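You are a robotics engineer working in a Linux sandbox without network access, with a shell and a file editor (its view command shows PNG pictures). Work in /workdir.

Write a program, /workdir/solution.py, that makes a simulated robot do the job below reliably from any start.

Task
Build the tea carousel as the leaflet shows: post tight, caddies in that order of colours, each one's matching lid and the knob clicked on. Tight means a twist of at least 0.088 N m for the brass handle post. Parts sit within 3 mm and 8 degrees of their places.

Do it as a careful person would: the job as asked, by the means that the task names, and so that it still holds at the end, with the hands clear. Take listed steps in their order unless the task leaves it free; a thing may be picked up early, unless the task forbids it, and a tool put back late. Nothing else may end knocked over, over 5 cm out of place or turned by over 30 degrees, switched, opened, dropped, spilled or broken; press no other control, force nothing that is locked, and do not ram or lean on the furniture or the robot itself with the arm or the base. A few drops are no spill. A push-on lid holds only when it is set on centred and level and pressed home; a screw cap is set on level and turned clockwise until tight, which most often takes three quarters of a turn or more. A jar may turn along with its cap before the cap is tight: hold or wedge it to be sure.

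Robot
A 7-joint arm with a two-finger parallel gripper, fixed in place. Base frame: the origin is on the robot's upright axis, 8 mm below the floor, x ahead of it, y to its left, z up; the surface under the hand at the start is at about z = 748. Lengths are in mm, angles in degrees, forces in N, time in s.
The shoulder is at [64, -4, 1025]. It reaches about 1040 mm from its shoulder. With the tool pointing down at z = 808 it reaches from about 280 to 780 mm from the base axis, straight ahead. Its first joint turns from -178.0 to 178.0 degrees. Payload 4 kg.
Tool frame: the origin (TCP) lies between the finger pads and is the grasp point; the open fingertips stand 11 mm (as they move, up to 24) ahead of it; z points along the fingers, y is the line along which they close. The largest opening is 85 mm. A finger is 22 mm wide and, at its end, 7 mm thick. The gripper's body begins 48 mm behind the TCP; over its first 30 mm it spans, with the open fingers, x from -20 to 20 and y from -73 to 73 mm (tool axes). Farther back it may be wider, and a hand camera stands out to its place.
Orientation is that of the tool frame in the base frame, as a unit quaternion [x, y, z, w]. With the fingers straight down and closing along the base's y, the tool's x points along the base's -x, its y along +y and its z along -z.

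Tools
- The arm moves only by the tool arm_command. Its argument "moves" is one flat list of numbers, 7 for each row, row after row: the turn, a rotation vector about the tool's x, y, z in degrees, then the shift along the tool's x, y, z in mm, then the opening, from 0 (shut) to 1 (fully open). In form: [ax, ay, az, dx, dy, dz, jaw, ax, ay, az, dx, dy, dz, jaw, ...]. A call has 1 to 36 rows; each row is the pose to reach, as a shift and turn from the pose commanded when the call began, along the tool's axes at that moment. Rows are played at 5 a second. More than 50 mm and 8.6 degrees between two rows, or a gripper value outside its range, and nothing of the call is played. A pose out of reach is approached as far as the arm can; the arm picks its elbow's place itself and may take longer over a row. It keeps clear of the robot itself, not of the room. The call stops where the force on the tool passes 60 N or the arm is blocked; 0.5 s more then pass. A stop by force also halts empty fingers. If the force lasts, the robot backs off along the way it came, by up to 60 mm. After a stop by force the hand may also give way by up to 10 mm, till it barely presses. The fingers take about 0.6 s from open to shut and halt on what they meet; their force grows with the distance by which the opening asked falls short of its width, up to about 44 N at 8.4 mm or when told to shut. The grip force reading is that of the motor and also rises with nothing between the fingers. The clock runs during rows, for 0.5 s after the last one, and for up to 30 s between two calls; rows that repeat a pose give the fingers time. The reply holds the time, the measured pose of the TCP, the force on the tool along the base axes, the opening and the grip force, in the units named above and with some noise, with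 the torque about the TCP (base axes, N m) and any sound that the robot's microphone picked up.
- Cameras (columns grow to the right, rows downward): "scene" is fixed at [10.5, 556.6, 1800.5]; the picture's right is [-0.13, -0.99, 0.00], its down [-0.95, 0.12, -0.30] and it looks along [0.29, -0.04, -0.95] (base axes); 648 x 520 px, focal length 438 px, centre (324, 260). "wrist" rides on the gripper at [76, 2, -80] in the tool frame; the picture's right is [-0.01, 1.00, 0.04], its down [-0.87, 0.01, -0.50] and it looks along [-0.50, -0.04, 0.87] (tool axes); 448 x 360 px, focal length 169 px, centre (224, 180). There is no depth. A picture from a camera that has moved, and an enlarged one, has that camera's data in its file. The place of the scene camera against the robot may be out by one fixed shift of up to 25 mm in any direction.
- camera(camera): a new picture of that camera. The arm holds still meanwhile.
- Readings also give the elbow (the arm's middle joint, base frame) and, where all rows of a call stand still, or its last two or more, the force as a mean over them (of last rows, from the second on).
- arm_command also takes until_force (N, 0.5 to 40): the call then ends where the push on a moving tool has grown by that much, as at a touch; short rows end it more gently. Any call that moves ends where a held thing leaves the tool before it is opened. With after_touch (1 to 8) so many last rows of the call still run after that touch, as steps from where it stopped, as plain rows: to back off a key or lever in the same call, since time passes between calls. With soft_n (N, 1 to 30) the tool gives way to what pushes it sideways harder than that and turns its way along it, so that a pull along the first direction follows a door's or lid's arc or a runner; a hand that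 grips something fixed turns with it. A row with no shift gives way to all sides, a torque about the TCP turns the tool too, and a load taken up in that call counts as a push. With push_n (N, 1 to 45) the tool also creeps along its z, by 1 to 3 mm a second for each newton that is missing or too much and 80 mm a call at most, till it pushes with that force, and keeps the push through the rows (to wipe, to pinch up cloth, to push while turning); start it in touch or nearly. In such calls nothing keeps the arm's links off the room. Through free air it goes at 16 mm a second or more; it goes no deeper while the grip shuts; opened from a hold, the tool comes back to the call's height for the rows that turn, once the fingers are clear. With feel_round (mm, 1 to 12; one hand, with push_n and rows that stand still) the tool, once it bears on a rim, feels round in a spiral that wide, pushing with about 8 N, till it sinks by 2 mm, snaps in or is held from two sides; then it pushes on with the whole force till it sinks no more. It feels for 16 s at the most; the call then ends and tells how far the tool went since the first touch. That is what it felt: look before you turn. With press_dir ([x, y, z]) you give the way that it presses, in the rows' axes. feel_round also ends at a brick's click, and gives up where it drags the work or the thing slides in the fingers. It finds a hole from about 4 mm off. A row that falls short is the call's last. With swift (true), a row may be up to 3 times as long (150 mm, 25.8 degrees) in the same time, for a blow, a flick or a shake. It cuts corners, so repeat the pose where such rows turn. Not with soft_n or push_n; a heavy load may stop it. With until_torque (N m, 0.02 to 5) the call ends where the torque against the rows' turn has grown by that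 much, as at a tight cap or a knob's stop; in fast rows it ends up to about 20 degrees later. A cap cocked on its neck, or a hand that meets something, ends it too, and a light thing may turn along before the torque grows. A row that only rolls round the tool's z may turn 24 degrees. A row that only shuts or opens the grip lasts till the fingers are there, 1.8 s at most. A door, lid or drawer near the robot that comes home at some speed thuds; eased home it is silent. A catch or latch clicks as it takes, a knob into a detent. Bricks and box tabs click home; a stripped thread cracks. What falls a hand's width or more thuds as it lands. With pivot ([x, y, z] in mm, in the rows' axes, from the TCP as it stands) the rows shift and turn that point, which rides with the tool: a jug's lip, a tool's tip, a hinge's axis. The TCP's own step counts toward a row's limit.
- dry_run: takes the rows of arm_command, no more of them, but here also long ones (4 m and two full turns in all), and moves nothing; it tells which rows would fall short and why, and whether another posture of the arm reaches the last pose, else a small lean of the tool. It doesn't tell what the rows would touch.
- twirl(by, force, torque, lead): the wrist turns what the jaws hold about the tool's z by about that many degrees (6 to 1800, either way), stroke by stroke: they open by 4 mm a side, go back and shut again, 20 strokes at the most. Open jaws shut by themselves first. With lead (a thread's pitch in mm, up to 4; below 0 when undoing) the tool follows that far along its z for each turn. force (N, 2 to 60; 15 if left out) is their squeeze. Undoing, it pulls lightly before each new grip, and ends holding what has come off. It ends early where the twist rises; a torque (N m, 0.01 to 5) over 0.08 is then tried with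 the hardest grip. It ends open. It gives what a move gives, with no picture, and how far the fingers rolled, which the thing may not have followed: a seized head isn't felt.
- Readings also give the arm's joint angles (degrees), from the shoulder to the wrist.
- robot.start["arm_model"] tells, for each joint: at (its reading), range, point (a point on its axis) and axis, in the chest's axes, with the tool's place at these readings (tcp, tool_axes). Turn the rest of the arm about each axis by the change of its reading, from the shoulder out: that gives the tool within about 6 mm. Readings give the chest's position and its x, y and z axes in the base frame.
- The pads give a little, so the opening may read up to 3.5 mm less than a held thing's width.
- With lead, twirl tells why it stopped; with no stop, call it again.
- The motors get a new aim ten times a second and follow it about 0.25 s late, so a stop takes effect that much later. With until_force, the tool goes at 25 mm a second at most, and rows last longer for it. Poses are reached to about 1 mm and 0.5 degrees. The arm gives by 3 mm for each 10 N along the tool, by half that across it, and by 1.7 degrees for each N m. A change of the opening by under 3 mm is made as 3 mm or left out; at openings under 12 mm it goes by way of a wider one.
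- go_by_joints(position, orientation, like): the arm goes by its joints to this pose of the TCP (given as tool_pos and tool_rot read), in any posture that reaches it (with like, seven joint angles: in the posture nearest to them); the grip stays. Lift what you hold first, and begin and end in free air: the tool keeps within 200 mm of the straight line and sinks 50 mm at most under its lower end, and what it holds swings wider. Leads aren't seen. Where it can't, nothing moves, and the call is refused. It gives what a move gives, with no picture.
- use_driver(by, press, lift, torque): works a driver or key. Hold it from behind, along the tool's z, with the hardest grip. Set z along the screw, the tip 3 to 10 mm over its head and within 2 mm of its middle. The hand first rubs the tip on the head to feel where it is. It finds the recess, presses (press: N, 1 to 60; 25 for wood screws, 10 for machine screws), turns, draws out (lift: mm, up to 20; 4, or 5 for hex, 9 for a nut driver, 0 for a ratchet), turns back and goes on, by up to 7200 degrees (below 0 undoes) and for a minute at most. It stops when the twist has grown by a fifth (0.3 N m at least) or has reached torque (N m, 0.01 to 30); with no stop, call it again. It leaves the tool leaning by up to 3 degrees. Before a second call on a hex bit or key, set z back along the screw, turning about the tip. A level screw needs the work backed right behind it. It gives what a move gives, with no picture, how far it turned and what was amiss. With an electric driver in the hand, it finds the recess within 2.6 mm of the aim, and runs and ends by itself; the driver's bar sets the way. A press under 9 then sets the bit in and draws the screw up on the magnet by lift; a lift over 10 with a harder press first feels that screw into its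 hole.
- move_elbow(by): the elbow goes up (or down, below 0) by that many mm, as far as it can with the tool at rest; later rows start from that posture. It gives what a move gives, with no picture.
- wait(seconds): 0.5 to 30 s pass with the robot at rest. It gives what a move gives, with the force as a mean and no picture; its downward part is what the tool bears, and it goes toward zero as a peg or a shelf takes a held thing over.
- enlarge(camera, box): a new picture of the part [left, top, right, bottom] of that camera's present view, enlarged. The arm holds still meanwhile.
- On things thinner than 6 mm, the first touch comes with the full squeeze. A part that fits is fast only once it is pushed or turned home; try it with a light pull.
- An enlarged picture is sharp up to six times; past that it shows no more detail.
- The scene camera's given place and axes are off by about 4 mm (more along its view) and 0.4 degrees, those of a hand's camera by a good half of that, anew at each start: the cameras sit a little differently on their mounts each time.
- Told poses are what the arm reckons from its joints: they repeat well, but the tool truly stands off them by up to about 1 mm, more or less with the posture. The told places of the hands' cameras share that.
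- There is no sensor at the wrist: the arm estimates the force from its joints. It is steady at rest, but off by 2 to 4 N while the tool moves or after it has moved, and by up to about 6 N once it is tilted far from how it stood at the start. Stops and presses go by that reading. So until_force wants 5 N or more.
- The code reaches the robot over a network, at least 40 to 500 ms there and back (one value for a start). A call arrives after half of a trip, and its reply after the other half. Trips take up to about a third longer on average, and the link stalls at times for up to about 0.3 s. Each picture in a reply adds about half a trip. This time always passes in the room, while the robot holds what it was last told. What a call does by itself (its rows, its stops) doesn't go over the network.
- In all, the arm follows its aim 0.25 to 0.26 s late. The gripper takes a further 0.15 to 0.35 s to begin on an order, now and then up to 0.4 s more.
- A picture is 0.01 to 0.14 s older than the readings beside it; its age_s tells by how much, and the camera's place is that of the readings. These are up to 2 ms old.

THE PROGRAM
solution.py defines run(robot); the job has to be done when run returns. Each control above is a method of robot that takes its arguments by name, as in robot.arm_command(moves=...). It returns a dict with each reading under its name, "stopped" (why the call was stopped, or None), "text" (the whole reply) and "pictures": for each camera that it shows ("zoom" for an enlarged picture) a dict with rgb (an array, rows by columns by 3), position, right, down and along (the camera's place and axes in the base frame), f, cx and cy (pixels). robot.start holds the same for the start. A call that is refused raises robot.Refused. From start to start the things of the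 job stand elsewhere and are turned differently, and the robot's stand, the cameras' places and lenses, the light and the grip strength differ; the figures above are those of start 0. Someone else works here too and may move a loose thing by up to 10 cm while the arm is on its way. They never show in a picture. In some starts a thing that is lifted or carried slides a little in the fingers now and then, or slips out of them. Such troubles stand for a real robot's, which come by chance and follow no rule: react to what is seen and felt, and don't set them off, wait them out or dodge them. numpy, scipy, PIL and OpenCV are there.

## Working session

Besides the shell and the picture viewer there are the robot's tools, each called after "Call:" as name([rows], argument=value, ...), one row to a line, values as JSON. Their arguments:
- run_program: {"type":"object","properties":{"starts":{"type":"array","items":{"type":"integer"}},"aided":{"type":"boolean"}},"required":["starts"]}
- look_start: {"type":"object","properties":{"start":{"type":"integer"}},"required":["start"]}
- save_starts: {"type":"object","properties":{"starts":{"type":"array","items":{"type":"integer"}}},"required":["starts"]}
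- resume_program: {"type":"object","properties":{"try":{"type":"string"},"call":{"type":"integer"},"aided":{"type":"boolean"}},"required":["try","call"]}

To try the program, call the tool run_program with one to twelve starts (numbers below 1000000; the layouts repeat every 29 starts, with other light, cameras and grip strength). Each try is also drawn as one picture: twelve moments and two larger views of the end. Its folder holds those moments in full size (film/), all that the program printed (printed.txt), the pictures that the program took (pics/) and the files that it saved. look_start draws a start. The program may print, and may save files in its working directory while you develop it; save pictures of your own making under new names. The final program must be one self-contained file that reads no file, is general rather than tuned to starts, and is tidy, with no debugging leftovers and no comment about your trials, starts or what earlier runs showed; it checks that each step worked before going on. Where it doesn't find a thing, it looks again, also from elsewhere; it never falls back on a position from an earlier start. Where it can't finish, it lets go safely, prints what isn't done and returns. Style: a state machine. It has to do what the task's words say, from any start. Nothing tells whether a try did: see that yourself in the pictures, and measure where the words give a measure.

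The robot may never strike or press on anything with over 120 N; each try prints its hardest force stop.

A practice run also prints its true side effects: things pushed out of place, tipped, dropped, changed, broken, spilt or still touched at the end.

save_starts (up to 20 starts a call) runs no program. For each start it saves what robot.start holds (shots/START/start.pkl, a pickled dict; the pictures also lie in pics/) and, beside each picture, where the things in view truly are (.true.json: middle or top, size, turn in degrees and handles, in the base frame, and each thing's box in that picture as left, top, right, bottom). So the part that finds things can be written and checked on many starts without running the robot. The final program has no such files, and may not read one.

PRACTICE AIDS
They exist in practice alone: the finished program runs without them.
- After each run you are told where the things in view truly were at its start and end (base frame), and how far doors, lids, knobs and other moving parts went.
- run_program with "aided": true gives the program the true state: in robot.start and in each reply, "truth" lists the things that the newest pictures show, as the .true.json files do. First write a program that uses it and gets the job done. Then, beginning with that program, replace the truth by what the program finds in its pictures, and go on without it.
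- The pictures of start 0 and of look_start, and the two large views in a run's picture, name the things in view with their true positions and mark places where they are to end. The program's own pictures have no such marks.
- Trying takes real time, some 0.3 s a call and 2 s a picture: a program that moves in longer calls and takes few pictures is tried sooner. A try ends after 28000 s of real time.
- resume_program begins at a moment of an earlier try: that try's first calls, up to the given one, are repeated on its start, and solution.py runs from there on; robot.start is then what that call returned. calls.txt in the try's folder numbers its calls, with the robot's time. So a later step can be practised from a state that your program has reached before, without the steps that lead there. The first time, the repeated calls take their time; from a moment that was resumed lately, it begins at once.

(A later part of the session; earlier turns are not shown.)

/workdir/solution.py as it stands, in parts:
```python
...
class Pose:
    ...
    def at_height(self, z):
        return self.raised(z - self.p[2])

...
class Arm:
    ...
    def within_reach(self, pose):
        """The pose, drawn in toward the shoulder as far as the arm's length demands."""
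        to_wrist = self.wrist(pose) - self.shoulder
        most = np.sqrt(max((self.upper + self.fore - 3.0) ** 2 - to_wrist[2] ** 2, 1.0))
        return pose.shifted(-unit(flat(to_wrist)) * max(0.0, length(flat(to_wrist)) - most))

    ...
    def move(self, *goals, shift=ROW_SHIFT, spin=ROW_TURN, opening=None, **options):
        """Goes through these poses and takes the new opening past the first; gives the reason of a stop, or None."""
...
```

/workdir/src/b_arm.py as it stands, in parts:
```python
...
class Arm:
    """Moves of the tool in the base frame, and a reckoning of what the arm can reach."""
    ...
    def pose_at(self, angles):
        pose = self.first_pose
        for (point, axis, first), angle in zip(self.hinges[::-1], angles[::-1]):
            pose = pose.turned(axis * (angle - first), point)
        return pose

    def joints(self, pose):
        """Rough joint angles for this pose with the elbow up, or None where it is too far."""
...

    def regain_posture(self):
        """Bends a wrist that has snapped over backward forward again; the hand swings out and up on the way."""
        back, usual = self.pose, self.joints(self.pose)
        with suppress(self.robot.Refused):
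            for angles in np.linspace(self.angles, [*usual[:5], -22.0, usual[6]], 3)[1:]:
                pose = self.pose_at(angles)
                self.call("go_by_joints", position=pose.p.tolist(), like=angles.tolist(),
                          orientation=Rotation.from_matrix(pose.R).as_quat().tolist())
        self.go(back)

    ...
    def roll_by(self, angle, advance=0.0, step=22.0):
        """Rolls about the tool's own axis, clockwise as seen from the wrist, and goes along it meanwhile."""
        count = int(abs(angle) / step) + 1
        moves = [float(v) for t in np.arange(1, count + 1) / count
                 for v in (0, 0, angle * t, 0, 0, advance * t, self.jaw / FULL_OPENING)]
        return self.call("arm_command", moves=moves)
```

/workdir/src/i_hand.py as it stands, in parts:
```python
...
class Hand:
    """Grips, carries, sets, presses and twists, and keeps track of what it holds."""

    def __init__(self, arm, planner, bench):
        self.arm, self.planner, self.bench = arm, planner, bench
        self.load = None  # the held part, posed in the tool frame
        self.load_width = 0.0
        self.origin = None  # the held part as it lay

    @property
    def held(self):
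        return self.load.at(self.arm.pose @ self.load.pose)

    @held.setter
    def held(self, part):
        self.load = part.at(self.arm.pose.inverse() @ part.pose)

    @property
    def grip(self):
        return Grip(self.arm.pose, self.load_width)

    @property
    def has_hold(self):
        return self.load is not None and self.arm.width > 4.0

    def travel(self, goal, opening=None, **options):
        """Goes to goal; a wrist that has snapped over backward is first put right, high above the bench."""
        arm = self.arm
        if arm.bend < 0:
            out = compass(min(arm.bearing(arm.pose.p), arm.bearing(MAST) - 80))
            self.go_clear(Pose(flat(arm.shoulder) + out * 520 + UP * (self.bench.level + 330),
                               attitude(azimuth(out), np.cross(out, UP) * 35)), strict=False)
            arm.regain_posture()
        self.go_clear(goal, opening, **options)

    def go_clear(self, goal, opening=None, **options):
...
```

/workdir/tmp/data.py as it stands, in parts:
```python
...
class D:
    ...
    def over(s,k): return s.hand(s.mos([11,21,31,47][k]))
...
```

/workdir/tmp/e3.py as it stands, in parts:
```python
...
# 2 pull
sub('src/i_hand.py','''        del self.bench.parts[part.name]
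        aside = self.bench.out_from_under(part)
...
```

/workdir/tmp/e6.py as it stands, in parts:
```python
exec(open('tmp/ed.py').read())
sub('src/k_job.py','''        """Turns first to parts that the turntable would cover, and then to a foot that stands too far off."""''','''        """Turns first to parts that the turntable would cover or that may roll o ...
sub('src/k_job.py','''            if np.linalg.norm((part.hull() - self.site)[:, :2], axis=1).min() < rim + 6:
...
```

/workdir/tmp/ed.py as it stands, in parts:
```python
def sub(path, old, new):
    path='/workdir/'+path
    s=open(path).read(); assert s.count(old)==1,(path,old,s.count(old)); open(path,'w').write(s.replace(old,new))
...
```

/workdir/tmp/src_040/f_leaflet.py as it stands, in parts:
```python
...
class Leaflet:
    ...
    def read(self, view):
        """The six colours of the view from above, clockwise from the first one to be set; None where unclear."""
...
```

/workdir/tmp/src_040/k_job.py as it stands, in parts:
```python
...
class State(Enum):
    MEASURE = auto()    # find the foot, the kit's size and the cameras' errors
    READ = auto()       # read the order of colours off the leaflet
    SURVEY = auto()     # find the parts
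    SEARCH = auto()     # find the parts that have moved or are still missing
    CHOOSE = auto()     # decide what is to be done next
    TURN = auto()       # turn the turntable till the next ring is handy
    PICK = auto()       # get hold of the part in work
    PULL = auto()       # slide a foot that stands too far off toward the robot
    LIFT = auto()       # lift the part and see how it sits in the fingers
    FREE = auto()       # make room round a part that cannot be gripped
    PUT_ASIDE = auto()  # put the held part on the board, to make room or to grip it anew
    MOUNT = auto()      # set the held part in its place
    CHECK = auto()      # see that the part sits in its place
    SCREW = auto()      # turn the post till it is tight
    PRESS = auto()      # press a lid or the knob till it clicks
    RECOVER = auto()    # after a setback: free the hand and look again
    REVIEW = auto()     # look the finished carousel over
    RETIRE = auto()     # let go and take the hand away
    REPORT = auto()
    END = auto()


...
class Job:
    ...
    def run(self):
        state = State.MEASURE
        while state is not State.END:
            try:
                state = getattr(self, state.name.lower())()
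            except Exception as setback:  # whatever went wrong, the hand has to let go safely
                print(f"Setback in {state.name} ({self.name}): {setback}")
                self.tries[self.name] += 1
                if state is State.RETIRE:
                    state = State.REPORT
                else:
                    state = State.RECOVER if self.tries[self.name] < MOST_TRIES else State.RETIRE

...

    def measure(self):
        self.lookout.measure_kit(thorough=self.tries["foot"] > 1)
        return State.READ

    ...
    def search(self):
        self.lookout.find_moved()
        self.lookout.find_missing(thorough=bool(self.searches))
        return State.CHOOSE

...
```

```bash
cd /workdir && export OMP_NUM_THREADS=1 && cat > tmp/st2.py <<'EOF'
import pickle,glob,sys,os,re,ast
import numpy as np
exec(open('src/a_base.py').read()); exec(open('src/b_arm.py').read())
class R: pass
for i in (57,360,1016,349,1020,291,11,332,356,1021):
    r=R(); r.start=pickle.load(open(f'shots/{i}/start.pkl','rb')); a=Arm(r)
    u=a.joints(a.pose); u[6]=90
    print(i,a.angles.round(),[ (a.pose_at(q).p-a.pose.p).round().astype(int).tolist() for q in np.linspace(a.angles,u,5)[1:]])
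Q=[]
for f in sorted(glob.glob('runs/0[2345]*/log.txt')):
    if '054_start57' in f: continue
    st=''; worst=[]
    for l in open(f):
        if l.startswith('# STATE'): st=' '.join(l.split()[2:4])
        m=re.search(r' q (\[[^\]]*\])',l)
        if m and not l.startswith('#'): q=ast.literal_eval(m.group(1)); Q.append(q); worst.append((abs(q[2]),st,q))
    if worst and max(worst)[0]>85: print(f,max(worst), sum(w[0]>85 for w in worst))
Q=np.array(Q); print(len(Q)); print(np.percentile(Q,[0,.1,1,10,50,90,99,99.9,100],axis=0).round())
EOF
python3 tmp/st2.py
```

```text
57 [118. -47.  78.  92.  46.  97. 142.] [[-52, -25, 115], [-70, 4, 151], [-38, 24, 99], [0, 1, 0]]
360 [119. -43.  79.  96.  42.  93. 138.] [[-39, -23, 98], [-55, -2, 126], [-32, 15, 83], [0, 1, 0]]
1016 [119. -45.  79.  91.  45.  98. 143.] [[-51, -25, 111], [-70, 4, 145], [-38, 24, 96], [0, 1, 0]]
349 [-48.  41. -94.  87.  42.  95. 137.] [[-15, 16, -38], [-22, 18, -50], [-16, 13, -36], [0, 1, 0]]
1020 [-42.  37. -90.  83.  38.  96. 136.] [[-11, 12, -34], [-16, 14, -44], [-12, 10, -32], [0, 1, 0]]
291 [-47.  28. -84.  86.  27.  90. 144.] [[-5, 7, -26], [-7, 8, -33], [-5, 6, -23], [0, 1, 0]]
11 [-39.  23. -70.  91.  22.  81. 147.] [[-5, 3, -17], [-6, 3, -22], [-5, 3, -15], [0, 1, 0]]
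332 [  -4.   29.   36.   82.  -17.   75. -139.] [[-3, 1, -5], [-3, 1, -7], [-2, 1, -5], [0, 1, 0]]
356 [  22.   29.   44.   82.  -20.   77. -157.] [[-3, -1, -8], [-5, -1, -11], [-3, 0, -8], [0, 1, 0]]
1021 [-26.  33. -53.  85.  27.  75. 151.] [[-7, 3, -13], [-9, 3, -17], [-7, 3, -12], [0, 1, 0]]
runs/021_start10/log.txt (119, 'SEARCH leaflet', [-84, 43, -119, 98, 37, 103, 34]) 7
runs/021_start36/log.txt (96, 'TURN white', [39, 60, -96, 87, 70, 89, 66]) 17
runs/021_start37/log.txt (110, 'SEARCH leaflet', [-108, 22, -110, 100, 21, 87, 62]) 3
runs/021_start40/log.txt (109, 'SEARCH leaflet', [-111, 27, -109, 101, 26, 89, 55]) 2
runs/026_start58/log.txt (119, 'SEARCH white', [-90, 42, -119, 98, 37, 103, 35]) 6
runs/026_start65/log.txt (94, 'CHECK green', [39, 60, -94, 85, 69, 88, 68]) 36
runs/026_start70/log.txt (117, 'SEARCH white', [-87, 42, -117, 100, 37, 100, 36]) 4
runs/026_start73/log.txt (120, 'SEARCH green', [-82, 43, -120, 99, 37, 102, 34]) 4
runs/033_start73/log.txt (119, 'MEASURE foot', [-81, 43, -119, 99, 37, 102, 34]) 4
runs/036_start87/log.txt (111, 'SEARCH white', [-102, 30, -111, 98, 28, 93, 52]) 2
runs/036_start90/log.txt (118, 'SEARCH leaflet', [-82, 42, -118, 101, 37, 99, 36]) 3
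runs/036_start95/log.txt (87, 'TURN red', [28, 60, -87, 74, 69, 87, 75]) 1
runs/036_start97/log.txt (120, 'SEARCH red', [-86, 43, -120, 98, 37, 103, 34]) 3
runs/037_start102/log.txt (116, 'SEARCH leaflet', [-84, 40, -116, 99, 35, 98, 39]) 2
runs/037_start87/log.txt (114, 'SEARCH yellow', [-99, 34, -114, 98, 31, 96, 46]) 2
runs/037_start91/log.txt (115, 'SEARCH knob', [-126, 35, -115, 100, 32, 95, 44]) 2
runs/039_start17/log.txt (86, 'PRESS knob', [37, 55, -86, 87, 64, 81, 54]) 2
runs/039_start51/log.txt (121, 'SEARCH red', [-75, 45, -121, 100, 38, 104, 32]) 3
runs/054_start79/log.txt (123, 'SEARCH green', [-145, 48, -123, 100, 40, 106, 28]) 3
32850
[[-146.  -24. -123.    1. -103.  -17. -171.]
 [ -67.   -9. -110.   18.  -57.   18. -152.]
 [ -26.   -4.  -78.   28.  -50.   28. -136.]
 [  11.   39.  -65.   40.  -10.   47. -114.]
 [  52.   58.  -35.   59.   32.   75.   16.]
 [  79.   68.   14.   99.   57.   88.   87.]
 [ 106.   76.   62.  118.   73.   96.  119.]
 [ 119.   81.   71.  126.  110.  103.  127.]
 [ 173.   89.   84.  136.  123.  113.  137.]]
```

```bash
cd /workdir && export OMP_NUM_THREADS=1 && cat exp/stop1.py; cat > tmp/e1.py <<'EOF'
exec(open('tmp/ed.py').read())
sub('src/b_arm.py','''    def regain_posture(self):
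        """Bends a wrist that has snapped over backward forward again; the hand swings out and up on the way."""
        back, usual = self.pose, self.joints(self.pose)
        with suppress(self.robot.Refused):
            for angles in np.linspace(self.angles, [*usual[:5], -22.0, usual[6]], 3)[1:]:
''','''    @property
    def contorted(self):
        """Whether the wrist or the shoulder has gone over backward, or the elbow has swung right round."""
        return self.bend < 0 or self.angles[1] < -30 or abs(self.angles[2]) > 110

    def regain_posture(self):
        """Goes by the joints to the usual posture; a wrist that is bent backward then swings out, up and over."""
        back, usual = self.pose, self.joints(self.pose)
        usual[5] = usual[5] if self.bend >= 0 else -22.0
        with suppress(self.robot.Refused):
            for angles in np.linspace(self.angles, usual, 3)[1:]:
''')
sub('src/i_hand.py','''        """Goes to goal; a wrist that has snapped over backward is first put right, high above the bench."""
        arm = self.arm
        if arm.bend < 0:
''','''        """Goes to goal; a contorted arm is first put right, high above the bench."""
        arm = self.arm
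        if arm.contorted:
''')
sub('src/i_hand.py','''strict=False)
            arm.regain_posture()
''','''strict=False)
        if arm.contorted:
            arm.regain_posture()
''')
sub('src/k_job.py','''    MEASURE = auto() ''','''    UNWIND = auto()     # bring the wrist and the elbow away from their stops
    MEASURE = auto() ''')
sub('src/k_job.py','''        state = State.MEASURE
        while''','''        state = State.UNWIND
        while''')
sub('src/k_job.py','''    def measure(self):
''','''    def unwind(self):
        self.arm.roll_by(self.arm.roll - 90)
        if abs(self.arm.angles[2]) > 50:
            self.arm.regain_posture()
        return State.MEASURE

    def measure(self):
''')
EOF
python3 tmp/e1.py; grep -n "level" src/g_bench.py | head -3; cat > exp/stop4.py <<'EOF'
def DEV_STOP(J,st): return st is State.SURVEY
EOF
grep -n "DEV_STOP" -B3 -A3 exp/full.py; python3 build.py exp/full.py exp/stop4.py
```

```text
def DEV_STOP(J,st): return sum(v for k,v in J.tries.items() if isinstance(k,str))>=3 or len(J.done)>=6
28:        self.level = TOLD_LEVEL  # of the board on which the foot stands; measured before anything is touched
46:    def beside(self, level):
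47:        """All parts but the mounted ones on which a thing at this level may lie."""
32-        def wrap_(st=st,f=getattr(J,st.name.lower())):
33-            def g():
34-                say('STATE',st.name,J.name,'n',robot.n,'t',robot.last['t'],'real',round(time.time()-t0))
35:                if DEV_STOP(J,st) and st not in (State.RETIRE,State.REPORT): return State.RETIRE
36-                try: return f()
37-                except Setback as e: say('SETBACK',st.name,J.name,e); raise
38-                except Exception: say('SETBACK EXC',traceback.format_exc()); raise
--
41-    try: J.run()
42-    except Exception: traceback.print_exc(); say(traceback.format_exc())
43-    finally: pickle.dump(dump,open('dump.pkl','wb')); say('END real',round(time.time()-t0))
44:def DEV_STOP(J,st): return sum(v for k,v in J.tries.items() if isinstance(k,str))>=12
```

Call:
run_program(starts=[57,360,349,332,356,1020,378,1024], aided=true)

```text
start 57: the program ran to its end; ended at 81 s after 33 calls; force stops 0; side effects: none; picture: runs/057_start57/film.png
truly, at the start (base frame, mm): marble carousel foot middle [513.0, 231.0, 790.0], turned -103.0 degrees; steel bearing middle [381.0, 564.0, 752.0], turned 171.0 degrees; wooden turntable middle [532.0, 471.0, 770.0], turned 37.0 degrees; green tea caddy middle [352.0, -77.0, 773.0], turned 91.0 degrees; yellow tea caddy middle [377.0, 10.0, 778.0], turned -30.0 degrees; red tea caddy middle [664.0, 168.0, 778.0], turned 85.0 degrees; blue tea caddy middle [675.0, -68.0, 778.0], turned -164.0 degrees; white tea caddy middle [563.0, 34.0, 778.0], turned -112.0 degrees; black tea caddy middle [643.0, 79.0, 778.0], turned 34.0 degrees; brass handle post middle [364.0, 379.0, 760.0], turned -27.0 degrees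; wooden knob middle [646.0, 253.0, 764.0], turned -45.0 degrees; green caddy lid middle [463.0, 104.0, 756.0], turned 161.0 degrees; yellow caddy lid middle [610.0, -153.0, 747.0], turned -155.0 degrees; red caddy lid middle [641.0, 20.0, 756.0], turned 84.0 degrees; blue caddy lid middle [366.0, 176.0, 756.0], turned -156.0 degrees; white caddy lid middle [429.0, -169.0, 747.0], turned -62.0 degrees
truly, at the end (base frame, mm): marble carousel foot middle [513.0, 231.0, 790.0], turned -103.0 degrees; wooden turntable middle [532.0, 471.0, 770.0], turned 37.0 degrees; green tea caddy middle [352.0, -77.0, 773.0], turned 91.0 degrees; yellow tea caddy middle [377.0, 10.0, 778.0], turned -30.0 degrees; red tea caddy middle [664.0, 168.0, 778.0], turned 85.0 degrees; blue tea caddy middle [675.0, -68.0, 778.0], turned -164.0 degrees; white tea caddy middle [563.0, 34.0, 778.0], turned -112.0 degrees; black tea caddy middle [643.0, 79.0, 778.0], turned 34.0 degrees; brass handle post middle [364.0, 379.0, 760.0], turned -27.0 degrees; wooden knob middle [646.0, 253.0, 764.0], turned -45.0 degrees; green caddy lid middle [463.0, 104.0, 756.0], turned 161.0 degrees; yellow caddy lid middle [610.0, -153.0, 747.0], turned -155.0 degrees; red caddy lid middle [641.0, 20.0, 756.0], turned 84.0 degrees; blue caddy lid middle [366.0, 176.0, 756.0], turned -156.0 degrees; white caddy lid middle [429.0, -169.0, 747.0], turned -62.0 degrees; black caddy lid middle [386.0, 121.0, 756.0], turned 48.0 degrees
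Colours, clockwise from above: red, yellow, green, black, white, blue
Not done: bearing, turntable, post, knob, red caddy, yellow caddy, green caddy, black caddy, white caddy, blue caddy, red lid, yellow lid, green lid, black lid, white lid, blue lid

start 360: the program ran to its end; ended at 87 s after 33 calls; force stops 0; side effects: none; picture: runs/057_start360/film.png
truly, at the start (base frame, mm): marble carousel foot middle [291.0, 530.0, 787.0], turned -63.0 degrees; steel bearing middle [-1.0, 624.0, 747.0], turned -69.0 degrees; wooden turntable middle [191.0, 692.0, 765.0], turned 43.0 degrees; green tea caddy middle [509.0, 168.0, 765.0], turned 60.0 degrees; yellow tea caddy middle [555.0, 418.0, 773.0], turned 118.0 degrees; red tea caddy middle [490.0, 481.0, 773.0], turned -62.0 degrees; blue tea caddy middle [601.0, 336.0, 773.0], turned -94.0 degrees; white tea caddy middle [158.0, 503.0, 773.0], turned -64.0 degrees; black tea caddy middle [204.0, 340.0, 765.0], turned 111.0 degrees; brass handle post middle [219.0, 433.0, 754.0], turned -124.0 degrees; wooden knob middle [76.0, 539.0, 758.0], turned -31.0 degrees; green caddy lid middle [404.0, 311.0, 750.0], turned -121.0 degrees; yellow caddy lid middle [395.0, 199.0, 750.0], turned -161.0 degrees; red caddy lid middle [375.0, 388.0, 750.0], turned -33.0 degrees; blue caddy lid middle [310.0, 293.0, 750.0], turned -104.0 degrees; white caddy lid middle [505.0, 298.0, 750.0], turned 76.0 degrees
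truly, at the end (base frame, mm): marble carousel foot middle [291.0, 530.0, 787.0], turned -63.0 degrees; steel bearing middle [-1.0, 624.0, 747.0], turned -69.0 degrees; wooden turntable middle [191.0, 692.0, 765.0], turned 43.0 degrees; green tea caddy middle [509.0, 168.0, 765.0], turned 60.0 degrees; yellow tea caddy middle [555.0, 418.0, 773.0], turned 118.0 degrees; red tea caddy middle [490.0, 481.0, 773.0], turned -62.0 degrees; blue tea caddy middle [601.0, 336.0, 773.0], turned -94.0 degrees; white tea caddy middle [158.0, 503.0, 773.0], turned -64.0 degrees; black tea caddy middle [204.0, 340.0, 765.0], turned 111.0 degrees; brass handle post middle [219.0, 433.0, 754.0], turned -124.0 degrees; wooden knob middle [76.0, 539.0, 758.0], turned -31.0 degrees; green caddy lid middle [404.0, 311.0, 750.0], turned -121.0 degrees; yellow caddy lid middle [395.0, 199.0, 750.0], turned -161.0 degrees; red caddy lid middle [375.0, 388.0, 750.0], turned -33.0 degrees; blue caddy lid middle [310.0, 293.0, 750.0], turned -104.0 degrees; white caddy lid middle [505.0, 298.0, 750.0], turned 76.0 degrees
Colours, clockwise from above: red, yellow, green, black, white, blue
Not done: bearing, turntable, post, knob, red caddy, yellow caddy, green caddy, black caddy, white caddy, blue caddy, red lid, yellow lid, green lid, black lid, white lid, blue lid

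start 349: the program ran to its end; ended at 85 s after 33 calls; force stops 0; side effects: none; picture: runs/057_start349/film.png
truly, at the start (base frame, mm): marble carousel foot middle [558.0, 206.0, 803.0], turned -87.0 degrees; steel bearing middle [432.0, 581.0, 753.0], turned 100.0 degrees; wooden turntable middle [623.0, 419.0, 780.0], turned -55.0 degrees; red tea caddy middle [675.0, -31.0, 789.0], turned -8.0 degrees; yellow tea caddy middle [625.0, -189.0, 780.0], turned -97.0 degrees; green tea caddy middle [672.0, 200.0, 789.0], turned 96.0 degrees; blue tea caddy middle [394.0, -58.0, 789.0], turned -80.0 degrees; white tea caddy middle [714.0, -96.0, 785.0], turned 84.0 degrees; black tea caddy middle [671.0, 76.0, 789.0], turned -119.0 degrees; brass handle post middle [392.0, 432.0, 768.0], turned 112.0 degrees; wooden knob middle [416.0, 280.0, 774.0], turned 87.0 degrees; red caddy lid middle [424.0, -206.0, 757.0], turned -88.0 degrees; yellow caddy lid middle [512.0, 71.0, 765.0], turned -170.0 degrees; green caddy lid middle [412.0, -131.0, 765.0], turned 72.0 degrees; blue caddy lid middle [416.0, 155.0, 765.0], turned -61.0 degrees; white caddy lid middle [426.0, 62.0, 765.0], turned 148.0 degrees
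truly, at the end (base frame, mm): marble carousel foot middle [558.0, 206.0, 803.0], turned -87.0 degrees; steel bearing middle [432.0, 581.0, 753.0], turned 100.0 degrees; wooden turntable middle [623.0, 419.0, 780.0], turned -55.0 degrees; red tea caddy middle [675.0, -31.0, 789.0], turned -8.0 degrees; yellow tea caddy middle [625.0, -189.0, 780.0], turned -97.0 degrees; green tea caddy middle [672.0, 200.0, 789.0], turned 96.0 degrees; blue tea caddy middle [394.0, -58.0, 789.0], turned -80.0 degrees; white tea caddy middle [714.0, -96.0, 785.0], turned 84.0 degrees; black tea caddy middle [671.0, 76.0, 789.0], turned -119.0 degrees; brass handle post middle [392.0, 432.0, 768.0], turned 112.0 degrees; wooden knob middle [416.0, 280.0, 774.0], turned 87.0 degrees; red caddy lid middle [424.0, -206.0, 757.0], turned -88.0 degrees; yellow caddy lid middle [512.0, 71.0, 765.0], turned -170.0 degrees; green caddy lid middle [412.0, -131.0, 765.0], turned 72.0 degrees; blue caddy lid middle [416.0, 155.0, 765.0], turned -61.0 degrees; white caddy lid middle [426.0, 62.0, 765.0], turned 148.0 degrees
Colours, clockwise from above: green, yellow, red, black, white, blue
Not done: bearing, turntable, post, knob, green caddy, yellow caddy, red caddy, black caddy, white caddy, blue caddy, green lid, yellow lid, red lid, black lid, white lid, blue lid

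start 332: the program ran to its end; ended at 89 s after 33 calls; force stops 0; side effects: none; picture: runs/057_start332/film.png
truly, at the start (base frame, mm): marble carousel foot middle [616.0, 275.0, 784.0], turned -67.0 degrees; steel bearing middle [406.0, 565.0, 747.0], turned -54.0 degrees; wooden turntable middle [575.0, 474.0, 764.0], turned -92.0 degrees; green tea caddy middle [686.0, -119.0, 763.0], turned -108.0 degrees; yellow tea caddy middle [514.0, -127.0, 763.0], turned 55.0 degrees; red tea caddy middle [683.0, 80.0, 772.0], turned -160.0 degrees; blue tea caddy middle [720.0, -4.0, 767.0], turned -4.0 degrees; white tea caddy middle [577.0, 127.0, 772.0], turned -79.0 degrees; black tea caddy middle [438.0, 247.0, 772.0], turned 103.0 degrees; brass handle post middle [405.0, 476.0, 754.0], turned 0.0 degrees; wooden knob middle [388.0, 382.0, 758.0], turned 144.0 degrees; green caddy lid middle [495.0, -28.0, 751.0], turned 101.0 degrees; yellow caddy lid middle [420.0, -121.0, 743.0], turned -111.0 degrees; red caddy lid middle [402.0, 70.0, 751.0], turned 58.0 degrees; blue caddy lid middle [486.0, 116.0, 751.0], turned -40.0 degrees; white caddy lid middle [585.0, 70.0, 751.0], turned 32.0 degrees
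truly, at the end (base frame, mm): marble carousel foot middle [616.0, 275.0, 784.0], turned -67.0 degrees; steel bearing middle [406.0, 565.0, 747.0], turned -54.0 degrees; wooden turntable middle [575.0, 474.0, 764.0], turned -92.0 degrees; green tea caddy middle [686.0, -119.0, 763.0], turned -108.0 degrees; yellow tea caddy middle [514.0, -127.0, 763.0], turned 55.0 degrees; red tea caddy middle [683.0, 80.0, 772.0], turned -160.0 degrees; blue tea caddy middle [720.0, -4.0, 767.0], turned -4.0 degrees; white tea caddy middle [577.0, 127.0, 772.0], turned -79.0 degrees; black tea caddy middle [438.0, 247.0, 772.0], turned 103.0 degrees; brass handle post middle [405.0, 476.0, 754.0], turned 0.0 degrees; wooden knob middle [388.0, 382.0, 758.0], turned 144.0 degrees; green caddy lid middle [495.0, -28.0, 751.0], turned 101.0 degrees; yellow caddy lid middle [420.0, -121.0, 743.0], turned -111.0 degrees; red caddy lid middle [402.0, 70.0, 751.0], turned 58.0 degrees; blue caddy lid middle [486.0, 116.0, 751.0], turned -40.0 degrees; white caddy lid middle [585.0, 70.0, 751.0], turned 32.0 degrees
Colours, clockwise from above: red, yellow, green, black, white, blue
Not done: bearing, turntable, post, knob, red caddy, yellow caddy, green caddy, black caddy, white caddy, blue caddy, red lid, yellow lid, green lid, black lid, white lid, blue lid

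start 356: the program ran to its end; ended at 85 s after 33 calls; force stops 0; side effects: none; picture: runs/057_start356/film.png
truly, at the start (base frame, mm): marble carousel foot middle [404.0, 528.0, 792.0], turned -67.0 degrees; steel bearing middle [124.0, 699.0, 753.0], turned 127.0 degrees; wooden turntable middle [282.0, 732.0, 771.0], turned -65.0 degrees; green tea caddy middle [524.0, 566.0, 779.0], turned 177.0 degrees; yellow tea caddy middle [460.0, 434.0, 779.0], turned -17.0 degrees; red tea caddy middle [693.0, 473.0, 762.0], turned 128.0 degrees; blue tea caddy middle [538.0, 120.0, 770.0], turned 169.0 degrees; white tea caddy middle [769.0, 289.0, 762.0], turned 40.0 degrees; black tea caddy middle [579.0, 353.0, 779.0], turned 98.0 degrees; brass handle post middle [340.0, 451.0, 761.0], turned -47.0 degrees; wooden knob middle [169.0, 626.0, 764.0], turned 50.0 degrees; green caddy lid middle [396.0, 281.0, 757.0], turned -166.0 degrees; yellow caddy lid middle [572.0, 468.0, 757.0], turned 176.0 degrees; red caddy lid middle [467.0, 172.0, 757.0], turned -166.0 degrees; blue caddy lid middle [339.0, 354.0, 757.0], turned -149.0 degrees; white caddy lid middle [644.0, 256.0, 755.0], turned -43.0 degrees
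truly, at the end (base frame, mm): marble carousel foot middle [404.0, 528.0, 792.0], turned -67.0 degrees; steel bearing middle [124.0, 699.0, 753.0], turned 127.0 degrees; wooden turntable middle [282.0, 732.0, 771.0], turned -65.0 degrees; green tea caddy middle [524.0, 566.0, 779.0], turned 177.0 degrees; yellow tea caddy middle [460.0, 434.0, 779.0], turned -17.0 degrees; red tea caddy middle [693.0, 473.0, 762.0], turned 128.0 degrees; blue tea caddy middle [538.0, 120.0, 770.0], turned 169.0 degrees; white tea caddy middle [769.0, 289.0, 762.0], turned 40.0 degrees; black tea caddy middle [579.0, 353.0, 779.0], turned 98.0 degrees; brass handle post middle [340.0, 451.0, 761.0], turned -47.0 degrees; wooden knob middle [169.0, 626.0, 764.0], turned 50.0 degrees; green caddy lid middle [396.0, 281.0, 757.0], turned -166.0 degrees; yellow caddy lid middle [572.0, 468.0, 757.0], turned 176.0 degrees; red caddy lid middle [467.0, 172.0, 757.0], turned -166.0 degrees; blue caddy lid middle [339.0, 354.0, 757.0], turned -149.0 degrees; white caddy lid middle [644.0, 256.0, 755.0], turned -43.0 degrees
Colours, clockwise from above: red, yellow, green, black, white, blue
Not done: bearing, turntable, post, knob, red caddy, yellow caddy, green caddy, black caddy, white caddy, blue caddy, red lid, yellow lid, green lid, black lid, white lid, blue lid

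start 1020: the program ran to its end; ended at 81 s after 33 calls; force stops 0; side effects: none; picture: runs/057_start1020/film.png
truly, at the start (base frame, mm): marble carousel foot middle [348.0, 578.0, 790.0], turned -180.0 degrees; steel bearing middle [-18.0, 654.0, 754.0], turned -159.0 degrees; wooden turntable middle [151.0, 712.0, 770.0], turned 136.0 degrees; green tea caddy middle [597.0, 297.0, 769.0], turned -100.0 degrees; yellow tea caddy middle [598.0, 429.0, 778.0], turned 59.0 degrees; red tea caddy middle [514.0, 484.0, 778.0], turned 114.0 degrees; blue tea caddy middle [415.0, 340.0, 778.0], turned 101.0 degrees; white tea caddy middle [435.0, 490.0, 778.0], turned 0.0 degrees; black tea caddy middle [652.0, 368.0, 769.0], turned -44.0 degrees; brass handle post middle [88.0, 561.0, 761.0], turned -2.0 degrees; wooden knob middle [107.0, 469.0, 764.0], turned -54.0 degrees; green caddy lid middle [411.0, 213.0, 757.0], turned -119.0 degrees; yellow caddy lid middle [312.0, 285.0, 757.0], turned 177.0 degrees; red caddy lid middle [378.0, 406.0, 757.0], turned 146.0 degrees; blue caddy lid middle [218.0, 391.0, 757.0], turned 91.0 degrees; white caddy lid middle [524.0, 211.0, 748.0], turned -11.0 degrees
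truly, at the end (base frame, mm): marble carousel foot middle [348.0, 578.0, 790.0], turned -180.0 degrees; wooden turntable middle [151.0, 712.0, 770.0], turned 136.0 degrees; green tea caddy middle [597.0, 297.0, 769.0], turned -100.0 degrees; yellow tea caddy middle [598.0, 429.0, 778.0], turned 59.0 degrees; red tea caddy middle [514.0, 484.0, 778.0], turned 114.0 degrees; blue tea caddy middle [415.0, 340.0, 778.0], turned 101.0 degrees; white tea caddy middle [435.0, 490.0, 778.0], turned 0.0 degrees; black tea caddy middle [652.0, 368.0, 769.0], turned -44.0 degrees; brass handle post middle [88.0, 561.0, 761.0], turned -2.0 degrees; wooden knob middle [107.0, 469.0, 764.0], turned -54.0 degrees; green caddy lid middle [411.0, 213.0, 757.0], turned -119.0 degrees; yellow caddy lid middle [312.0, 285.0, 757.0], turned 177.0 degrees; red caddy lid middle [378.0, 406.0, 757.0], turned 146.0 degrees; blue caddy lid middle [218.0, 391.0, 757.0], turned 91.0 degrees; white caddy lid middle [524.0, 211.0, 748.0], turned -11.0 degrees; black caddy lid middle [268.0, 322.0, 757.0], turned 40.0 degrees
Colours, clockwise from above: red, yellow, green, black, white, blue
Not done: bearing, turntable, post, knob, red caddy, yellow caddy, green caddy, black caddy, white caddy, blue caddy, red lid, yellow lid, green lid, black lid, white lid, blue lid

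start 378: the program ran to its end; ended at 85 s after 33 calls; force stops 0; side effects: none; picture: runs/057_start378/film.png
truly, at the start (base frame, mm): marble carousel foot middle [558.0, 206.0, 803.0], turned -87.0 degrees; steel bearing middle [432.0, 581.0, 753.0], turned 100.0 degrees; wooden turntable middle [623.0, 419.0, 780.0], turned -55.0 degrees; red tea caddy middle [675.0, -31.0, 789.0], turned -8.0 degrees; yellow tea caddy middle [625.0, -189.0, 780.0], turned -97.0 degrees; green tea caddy middle [672.0, 200.0, 789.0], turned 96.0 degrees; blue tea caddy middle [394.0, -58.0, 789.0], turned -80.0 degrees; white tea caddy middle [714.0, -96.0, 785.0], turned 84.0 degrees; black tea caddy middle [671.0, 76.0, 789.0], turned -119.0 degrees; brass handle post middle [385.0, 453.0, 766.0], turned 88.0 degrees; wooden knob middle [416.0, 280.0, 774.0], turned 87.0 degrees; red caddy lid middle [424.0, -206.0, 757.0], turned -88.0 degrees; yellow caddy lid middle [512.0, 71.0, 765.0], turned -170.0 degrees; green caddy lid middle [412.0, -131.0, 765.0], turned 72.0 degrees; blue caddy lid middle [416.0, 155.0, 765.0], turned -61.0 degrees; white caddy lid middle [426.0, 62.0, 765.0], turned 148.0 degrees
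truly, at the end (base frame, mm): marble carousel foot middle [558.0, 206.0, 803.0], turned -87.0 degrees; steel bearing middle [432.0, 581.0, 753.0], turned 100.0 degrees; wooden turntable middle [623.0, 419.0, 780.0], turned -55.0 degrees; red tea caddy middle [675.0, -31.0, 789.0], turned -8.0 degrees; yellow tea caddy middle [625.0, -189.0, 780.0], turned -97.0 degrees; green tea caddy middle [672.0, 200.0, 789.0], turned 96.0 degrees; blue tea caddy middle [394.0, -58.0, 789.0], turned -80.0 degrees; white tea caddy middle [714.0, -96.0, 785.0], turned 84.0 degrees; black tea caddy middle [671.0, 76.0, 789.0], turned -119.0 degrees; brass handle post middle [385.0, 453.0, 766.0], turned 88.0 degrees; wooden knob middle [416.0, 280.0, 774.0], turned 87.0 degrees; red caddy lid middle [424.0, -206.0, 757.0], turned -88.0 degrees; yellow caddy lid middle [512.0, 71.0, 765.0], turned -170.0 degrees; green caddy lid middle [412.0, -131.0, 765.0], turned 72.0 degrees; blue caddy lid middle [416.0, 155.0, 765.0], turned -61.0 degrees; white caddy lid middle [426.0, 62.0, 765.0], turned 148.0 degrees
Colours, clockwise from above: green, yellow, red, black, white, blue
Not done: bearing, turntable, post, knob, green caddy, yellow caddy, red caddy, black caddy, white caddy, blue caddy, green lid, yellow lid, red lid, black lid, white lid, blue lid

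start 1024: the program ran to its end; ended at 75 s after 30 calls; force stops 0; side effects: none; picture: runs/057_start1024/film.png
truly, at the start (base frame, mm): marble carousel foot middle [264.0, 577.0, 787.0], turned -120.0 degrees; steel bearing middle [-19.0, 743.0, 750.0], turned 94.0 degrees; wooden turntable middle [165.0, 810.0, 767.0], turned 91.0 degrees; red tea caddy middle [440.0, 243.0, 766.0], turned 54.0 degrees; yellow tea caddy middle [388.0, 508.0, 774.0], turned -169.0 degrees; green tea caddy middle [474.0, 618.0, 770.0], turned -39.0 degrees; blue tea caddy middle [623.0, 411.0, 766.0], turned 43.0 degrees; white tea caddy middle [280.0, 469.0, 774.0], turned -67.0 degrees; black tea caddy middle [376.0, 685.0, 774.0], turned 75.0 degrees; brass handle post middle [93.0, 638.0, 757.0], turned 134.0 degrees; wooden knob middle [100.0, 571.0, 761.0], turned 104.0 degrees; red caddy lid middle [371.0, 275.0, 753.0], turned 171.0 degrees; yellow caddy lid middle [354.0, 436.0, 753.0], turned 122.0 degrees; green caddy lid middle [406.0, 344.0, 753.0], turned -64.0 degrees; blue caddy lid middle [229.0, 434.0, 753.0], turned -44.0 degrees; white caddy lid middle [152.0, 532.0, 753.0], turned -95.0 degrees
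truly, at the end (base frame, mm): marble carousel foot middle [264.0, 577.0, 787.0], turned -120.0 degrees; steel bearing middle [-19.0, 743.0, 750.0], turned 94.0 degrees; wooden turntable middle [165.0, 810.0, 767.0], turned 91.0 degrees; red tea caddy middle [440.0, 243.0, 766.0], turned 54.0 degrees; yellow tea caddy middle [388.0, 508.0, 774.0], turned -169.0 degrees; green tea caddy middle [474.0, 618.0, 770.0], turned -39.0 degrees; blue tea caddy middle [623.0, 411.0, 766.0], turned 43.0 degrees; white tea caddy middle [280.0, 469.0, 774.0], turned -67.0 degrees; black tea caddy middle [376.0, 685.0, 774.0], turned 75.0 degrees; brass handle post middle [93.0, 638.0, 757.0], turned 134.0 degrees; wooden knob middle [100.0, 571.0, 761.0], turned 104.0 degrees; red caddy lid middle [371.0, 275.0, 753.0], turned 171.0 degrees; yellow caddy lid middle [354.0, 436.0, 753.0], turned 122.0 degrees; green caddy lid middle [406.0, 344.0, 753.0], turned -64.0 degrees; blue caddy lid middle [229.0, 434.0, 753.0], turned -44.0 degrees; white caddy lid middle [152.0, 532.0, 753.0], turned -95.0 degrees
Colours, clockwise from above: green, yellow, red, black, white, blue
Not done: bearing, turntable, post, knob, green caddy, yellow caddy, red caddy, black caddy, white caddy, blue caddy, green lid, yellow lid, red lid, black lid, white lid, blue lid
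```

```bash
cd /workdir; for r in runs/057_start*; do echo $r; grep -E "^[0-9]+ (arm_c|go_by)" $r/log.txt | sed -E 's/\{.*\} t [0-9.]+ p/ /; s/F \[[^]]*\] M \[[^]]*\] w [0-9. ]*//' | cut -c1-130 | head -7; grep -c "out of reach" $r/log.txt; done
```

```text
runs/057_start1020
2 arm_c   [458.1, 45.5, 1088.9] q [-32, 20, -55, 83, 16, 85, 112] 
3 go_by   [456.2, 47.7, 1077.3] q [-13, 16, -28, 84, 8, 84, 119] 
4 go_by   [458.0, 46.8, 1088.5] q [6, 12, -2, 85, 1, 83, 127] 
5 arm_c   [458.1, 46.0, 1088.7] q [5, 12, -1, 85, 0, 83, 127] 
6 arm_c   [297.5, -157.9, 1093.7] q [-13, -4, 19, 102, 2, 83, 88] 
17 arm_c   [340.4, 56.1, 1093.4] q [8, -3, -3, 101, 0, 82, 90] 
18 arm_c   [257.2, 435.4, 1011.4] q [47, 28, -30, 81, 14, 75, 77] 
0
runs/057_start1024
2 arm_c   [-44.2, 457.9, 1039.6] q [85, 25, -28, 78, 12, 79, 85] 
3 arm_c   [308.4, -135.5, 1093.2] q [13, -6, 37, 102, 4, 82, 85] 
14 arm_c   [332.5, 84.1, 1093.2] q [32, -4, 14, 102, 1, 82, 89] 
15 arm_c   [200.1, 432.5, 1015.6] q [64, 22, -12, 85, 5, 73, 85] 
17 arm_c   [338.1, 521.4, 900.2] q [41, 55, -17, 56, -14, 81, 112] 
19 arm_c   [249.6, 528.9, 1094.8] q [77, 24, 11, 70, -6, 72, 4] 
21 arm_c   [259.9, 549.2, 872.1] q [75, 46, 10, 70, -8, 64, 6] 
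0
runs/057_start332
2 arm_c   [498.3, -217.3, 998.8] q [-64, 50, -81, 79, 49, 90, 37] 
3 go_by   [479.4, -187.6, 955.2] q [-45, 38, -41, 80, 25, 82, 56] 
4 go_by   [499.1, -215.9, 999.4] q [-27, 27, 0, 80, 0, 73, 76] 
5 arm_c   [498.0, -218.0, 997.9] q [-27, 27, 0, 81, 0, 73, 76] 
6 arm_c   [186.7, -254.3, 1094.2] q [-46, -4, 16, 101, 1, 83, 88] 
17 arm_c   [330.8, -91.1, 1092.7] q [-24, -4, -5, 101, 0, 82, 90] 
18 arm_c   [493.8, 226.8, 1010.5] q [10, 29, -29, 78, 14, 76, 78] 
0
runs/057_start349
2 arm_c   [459.6, 7.9, 1068.2] q [-40, 22, -59, 86, 19, 83, 113] 
3 go_by   [456.7, 11.3, 1053.4] q [-20, 17, -31, 87, 10, 81, 122] 
4 go_by   [459.5, 9.7, 1068.2] q [1, 13, 0, 88, 0, 80, 132] 
5 arm_c   [459.8, 7.7, 1067.7] q [1, 13, 0, 88, 0, 80, 132] 
6 arm_c   [184.0, -258.8, 1094.5] q [-28, -5, 33, 102, 3, 82, 86] 
17 arm_c   [328.5, -94.3, 1093.5] q [-7, -4, 11, 102, 1, 82, 89] 
18 arm_c   [442.1, 146.5, 1020.9] q [14, 16, -9, 93, 2, 72, 87] 
0
runs/057_start356
2 arm_c   [541.9, -43.8, 1007.7] q [-42, 46, -78, 79, 45, 88, 36] 
3 go_by   [518.3, -25.4, 967.8] q [-23, 35, -38, 80, 22, 80, 55] 
4 go_by   [542.1, -42.3, 1007.8] q [-6, 26, -1, 81, 1, 74, 72] 
5 arm_c   [541.9, -43.6, 1007.5] q [-6, 26, -1, 80, 0, 74, 72] 
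6 arm_c   [257.9, -203.5, 1092.6] q [-29, -5, 16, 102, 1, 82, 89] 
17 arm_c   [345.1, -4.3, 1093.4] q [-7, -3, -6, 101, -1, 83, 91] 
18 arm_c   [320.0, 397.6, 1011.9] q [36, 28, -34, 81, 16, 76, 76] 
0
runs/057_start360
2 arm_c   [438.7, -27.7, 1048.4] q [117, -31, 92, 96, 31, 84, 103] 
3 go_by   [406.9, -28.3, 1152.3] q [59, -11, 47, 95, 16, 80, 118] 
4 go_by   [439.2, -26.4, 1048.5] q [-3, 11, 1, 94, 0, 75, 136] 
5 arm_c   [438.1, -27.4, 1048.8] q [-3, 10, 1, 94, 0, 75, 136] 
6 arm_c   [274.7, -186.4, 1092.7] q [-19, -5, 20, 102, 2, 82, 88] 
17 arm_c   [343.6, 20.7, 1092.6] q [2, -4, -2, 101, 0, 82, 90] 
18 arm_c   [241.3, 403.8, 1010.3] q [43, 24, -34, 87, 14, 73, 76] 
0
runs/057_start378
2 arm_c   [444.9, -112.9, 1058.1] q [-65, 39, -90, 88, 39, 91, 44] 
3 go_by   [430.0, -92.7, 1012.8] q [-41, 26, -45, 89, 20, 84, 64] 
4 go_by   [445.3, -111.3, 1057.9] q [-16, 13, 0, 90, 0, 78, 84] 
5 arm_c   [444.5, -112.5, 1057.8] q [-16, 13, 0, 90, 0, 78, 84] 
6 arm_c   [184.0, -257.5, 1093.3] q [-39, -5, 23, 102, 2, 82, 88] 
17 arm_c   [330.0, -93.3, 1092.8] q [-18, -3, 2, 101, 0, 83, 90] 
18 arm_c   [446.6, 145.3, 1010.1] q [7, 17, -18, 94, 6, 69, 84] 
0
runs/057_start57
2 arm_c   [454.9, -65.9, 1050.0] q [117, -30, 99, 92, 30, 84, 108] 
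3 go_by   [421.1, -62.2, 1168.3] q [54, -8, 50, 91, 15, 80, 122] 
4 go_by   [454.6, -64.5, 1049.9] q [-10, 13, 0, 91, 0, 76, 138] 
5 arm_c   [455.0, -65.7, 1050.0] q [-10, 13, 0, 91, 0, 76, 137] 
6 arm_c   [193.2, -252.1, 1093.5] q [-32, -5, 28, 102, 2, 82, 88] 
17 arm_c   [332.8, -84.9, 1092.5] q [-11, -4, 6, 101, 0, 82, 90] 
18 arm_c   [364.2, 167.2, 1013.0] q [13, 8, -18, 104, 3, 68, 86] 
0
```

```bash
cd /workdir && export OMP_NUM_THREADS=1 && cat > tmp/e1.py <<'EOF'
exec(open('tmp/ed.py').read())
sub('src/k_job.py','''        self.arm.roll_by(self.arm.roll - 90)
        if abs(self.arm.angles[2]) > 50:
            self.arm.regain_posture()
''','''        arm = self.arm
        arm.roll_by(arm.roll - 90)
        if abs(arm.angles[2]) > 50:
            arm.move(arm.within_reach(arm.pose.at_height(self.bench.level + 320)))
            arm.regain_posture()
''')
EOF
python3 tmp/e1.py; python3 build.py; python3 tmp/lint.py; wc -l solution.py; cp solution.py tmp/final_c.py; rm -rf tmp/src_058; cp -r src tmp/src_058; cat src/g_bench.py
```

```text
undefined run {'setback'}
2513 lines
2512 solution.py

# ---------------------------------------------------------------- what is known of the bench

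TOLD_LEVEL = 748.0
BOARD_THICKNESS = 9.0


@lru_cache(maxsize=None)
def hand_points(opening):
    """Points spread over the hand's outside, in the tool frame."""
    clouds = []
    for low, high in hand_boxes(opening):
        step = np.clip(np.max(high - low) / 8, 4.5, 12.0)
        points = np.array(list(product(*[np.linspace(a, b, int((b - a) / step) + 2) for a, b in zip(low, high)])))
        points = points[np.any(np.isclose(points, low) | np.isclose(points, high), 1)]
        if high[2] - low[2] > 150:  # the wrist is round
            points[:, :2] *= np.minimum(1, high[0] / (np.hypot(*points[:, :2].T) + 1e-6))[:, None]
        clouds.append(points)
    return np.vstack(clouds)


class Bench:
    """Where things are, as last seen, and how much room they leave."""

    NEAR = 30.0

    def __init__(self):
        self.level = TOLD_LEVEL  # of the board on which the foot stands; measured before anything is touched
        self.parts = {}
        self.kit = ["foot"]  # the names of all parts, in the order of mounting
        self.mounted = ["foot"]
        self.leaflet = None
        self.clutter = None
        self.board = np.zeros((0, 3))  # places known to lie on the board
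        self.blocked = []  # places where something unseen was felt

    def add(self, part):
        self.parts[part.name] = part

    def others(self, *names):
        return [part for name, part in self.parts.items() if name not in names]

    def loose(self):
        return self.others(*self.mounted)

    def beside(self, level):
        """All parts but the mounted ones on which a thing at this level may lie."""
        return [part for part in self.others() if part.name not in self.mounted or part.lowest > level - 5]

    def clashes(self, part):
        """Whether the part cannot be there, for the others that are."""
        fixed = [other for other in self.others() if other.name in self.mounted]
        return (any(overlap(part, other) for other in self.loose())
                or any(other.distance(part.hull()).min() < -3.5 for other in fixed)
                or any(length(other.middle - part.middle) < 8 for other in fixed if other.kind in RIDERS)
                or self.leaflet.distance(part.middle) < min(part.radius, part.height / 2) - 5)

    def bears(self, part):
        """Whether the part rests on the bench or on other parts, neither sunk into it nor in the air."""
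        height = part.lowest - self.level
        return height > -BOARD_THICKNESS - 10 and (height < 15 or self.gaps(part.hull()).min() < 8)

    def missing(self, kind):
        """The colours, with their paints, in which no part of this kind is known."""
        unknown = set(self.kit) - set(self.parts)
        return {colour: paint for colour, paint in paints_of(kind).items() if f"{colour} {kind}".strip() in unknown}

    def admit(self, new):
        """Notes a part that was found, and shares out the colours anew: each occurs once in each kind."""
        if not self.missing(new.kind) or self.clashes(new) or not self.bears(new):
            return
        old = [part for part in self.loose() if part.kind == new.kind and part.shade]
        paints, colours = paints_of(new.kind), [part.colour for part in old] + list(self.missing(new.kind))
        costs = np.array([[mismatch(part.shade, [paints[colour]]) - mismatch(part.shade, paints.values())
                           for colour in colours] for part in (*old, new)])
        chosen = linear_sum_assignment(costs)
        if costs[chosen].max() < 1.5:
            for part in old:
                del self.parts[part.name]
            for part, index in zip((*old, new), chosen[1]):
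                self.add(replace(part, colour=colours[index]))
            self.note_board(new)

    def around(self, part):
        """The parts that may hide some of this one."""
        return [other for other in self.others(part.name)
                if length(flat(other.middle - part.middle)) < other.extent + part.extent + 70]

    def note_board(self, part):
        if part.tilt < 4 and abs(part.pose.p[2] - self.level) < 0.4 * BOARD_THICKNESS:
            reach = {"foot": 0.9, "turntable": 0.6}.get(part.kind, 0.0) * part.radius
            self.board = np.vstack([self.board, part.pose.p + compass(np.arange(8) * 45.0) * reach])

    def inside_board(self, points):
        """How far these points lie within the stretch that is known to be the board; below 0 outside it."""
        outline = cv2.convexHull(np.float32(self.board[:, :2]))
        return np.array([cv2.pointPolygonTest(outline, (x, y), True) for x, y, _ in points])

    def gaps(self, points, but=()):
        """The least distance of these points from each thing that is near them."""
        gaps = [self.leaflet.distance(points).min() - 2.0] if self.leaflet else []
        for part in self.others(*but):
            offsets = points - part.middle
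            near = points[np.einsum("ij,ij->i", offsets, offsets) < (part.extent + self.NEAR) ** 2]
            if len(near):
                gaps.append(part.distance(near).min())
        return np.array([gap for gap in gaps if gap < self.NEAR] + [self.NEAR])

    def crowding(self, tool, opening, but=()):
        """0 where the hand has much room to come down to this pose, infinite where it would touch something."""
        points = tool.outward(hand_points(round(opening)))
        low = points[points[:, 2] < self.level + 190]
        gaps = self.gaps(np.vstack([points, low[::2] + UP * 12, low[1::2] + UP * 30]), but)
        if gaps.min() < 1.0:
            return np.inf
        if self.clutter and len(low):
            gaps = np.append(gaps, np.clip(self.clutter.distance(low).min(), 2.5, self.NEAR))
        return float(np.sum(6 / gaps - 6 / self.NEAR))

    def out_from_under(self, part):
        """The level shift after which the turntable no longer hangs over the part."""
        table = self.parts["turntable"] if "turntable" in self.mounted else None
        if table is None or part.lowest > table.lowest:
            return np.zeros(3)
        nearest = np.linalg.norm((part.hull() - table.pose.p)[:, :2], axis=1).min()
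        return unit(flat(part.middle - table.pose.p)) * max(0.0, table.radius + 3 - nearest)

    def free_spots(self, part, shoulder, site):
        """Places on the board where the part can wait, clear of the carousel's site; the best come first."""
        places = grid(flat(site) + UP * self.level, 400, 8).reshape(-1, 3)
        places = places[self.inside_board(places) > 6]
        things = [thing for thing in (*self.others(part.name), self.leaflet, self.clutter) if thing]
        room = np.linalg.norm((places - site)[:, :2], axis=1) - SHAPES["turntable"].radius * part.size - 4
        room = reduce(np.minimum, [thing.distance(places + UP * 4) for thing in things], room) - part.extent
        merit = np.minimum(room, 40) - 0.3 * np.maximum(np.linalg.norm((places - shoulder)[:, :2], axis=1) - 660, 0)
        spots = []
        for index in np.argsort(-merit):
            if len(spots) == 6:
                break
            if room[index] > -6 and all(length(flat(places[index] - spot)) > 35 for spot in spots + self.blocked):
                spots.append(places[index])
        return spots


@dataclass
class Joint:
    """How a part sits on the one below it: at this height of that one, after sliding on for this length."""
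    base: str
    height: float
    entry: float
    proud: float = 0.0  # how much higher it rests until it is screwed or pressed home


JOINTS = {"bearing": Joint("foot", 18.0, 68.0), "turntable": Joint("foot", 27.0, 59.0),
          "post": Joint("turntable", 45.5, 13.5, 3.2), "knob": Joint("post", 70.0, 10.0, 1.5),
          "caddy": Joint("turntable", 8.0, 14.0), "lid": Joint("caddy", 50.0, 10.0, 1.5)}
JOINTS["tin"] = JOINTS["caddy"]
RIDERS = ("caddy", "lid", "tin")


def kind_of(name):
    return name.split()[-1]


class Carousel:
    """The leaflet's steps, and the places of the parts that are mounted or next to be."""

    def __init__(self, bench, colours):
        self.bench, self.colours, self.mounted = bench, colours, bench.mounted
        bench.kit = ["foot", "bearing", "turntable", "post", "knob",
                     *(f"{colour} {kind}" for kind in ("caddy", "lid") for colour in colours)]

    @property
    def anchor(self):
        """The part by which the whole is followed in pictures."""
        return self.bench.parts["turntable" if "turntable" in self.mounted else "foot"]

    def base(self, name):
        kind = kind_of(name)
        return self.bench.parts[name.replace("lid", "caddy") if kind == "lid" else JOINTS[kind].base]

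    def seat(self, name, base=None):
        """The named part in its place."""
        base, (colour, _, kind) = base or self.base(name), name.rpartition(" ")
        place = Pose(UP * JOINTS[kind].height * base.size, np.eye(3))
        if kind in ("caddy", "tin"):
            place = place.shifted([RING_CIRCLE * base.size, 0, 0]).turned(-UP * 60 * self.colours.index(colour), 0)
        return Part(kind, base.pose @ place, base.size, colour)

    def follow(self, anchor):
        """Moves all that is mounted, or lies on the turntable, along with the anchor."""
        old, anchor = self.anchor, anchor.at(Pose(anchor.pose.p, turn(swing(anchor.axis, UP)) @ anchor.pose.R))
        for part in self.bench.loose():
            if part.lowest > old.lowest and length(flat(part.middle - old.middle)) < old.radius:
                self.bench.add(part.at(anchor.pose @ old.pose.inverse() @ part.pose))
        self.bench.add(anchor)
        if anchor.kind == "turntable":
            self.bench.add(Part("foot", anchor.pose.raised(-JOINTS["turntable"].height * anchor.size), anchor.size))
        for name in self.mounted[1:]:
            if name != "turntable":
                self.bench.add(self.seat(name))

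    def spin(self, angle):
        self.follow(self.anchor.at(self.anchor.pose.turned(UP * angle, self.anchor.pose.p)))

    def riders(self):
        return [self.bench.parts[name] for name in self.mounted if kind_of(name) in RIDERS]

    def unite(self, colour):
        """Counts a caddy and its lid as one part from now on; gives its name."""
        caddy, lid, tin = (f"{colour} {kind}" for kind in RIDERS)
        for names in (self.bench.kit, self.mounted):
            names[:] = [tin if name == caddy else name for name in names if name != lid]
        del self.bench.parts[caddy], self.bench.parts[lid]
        self.bench.add(self.seat(tin))
        return tin
```

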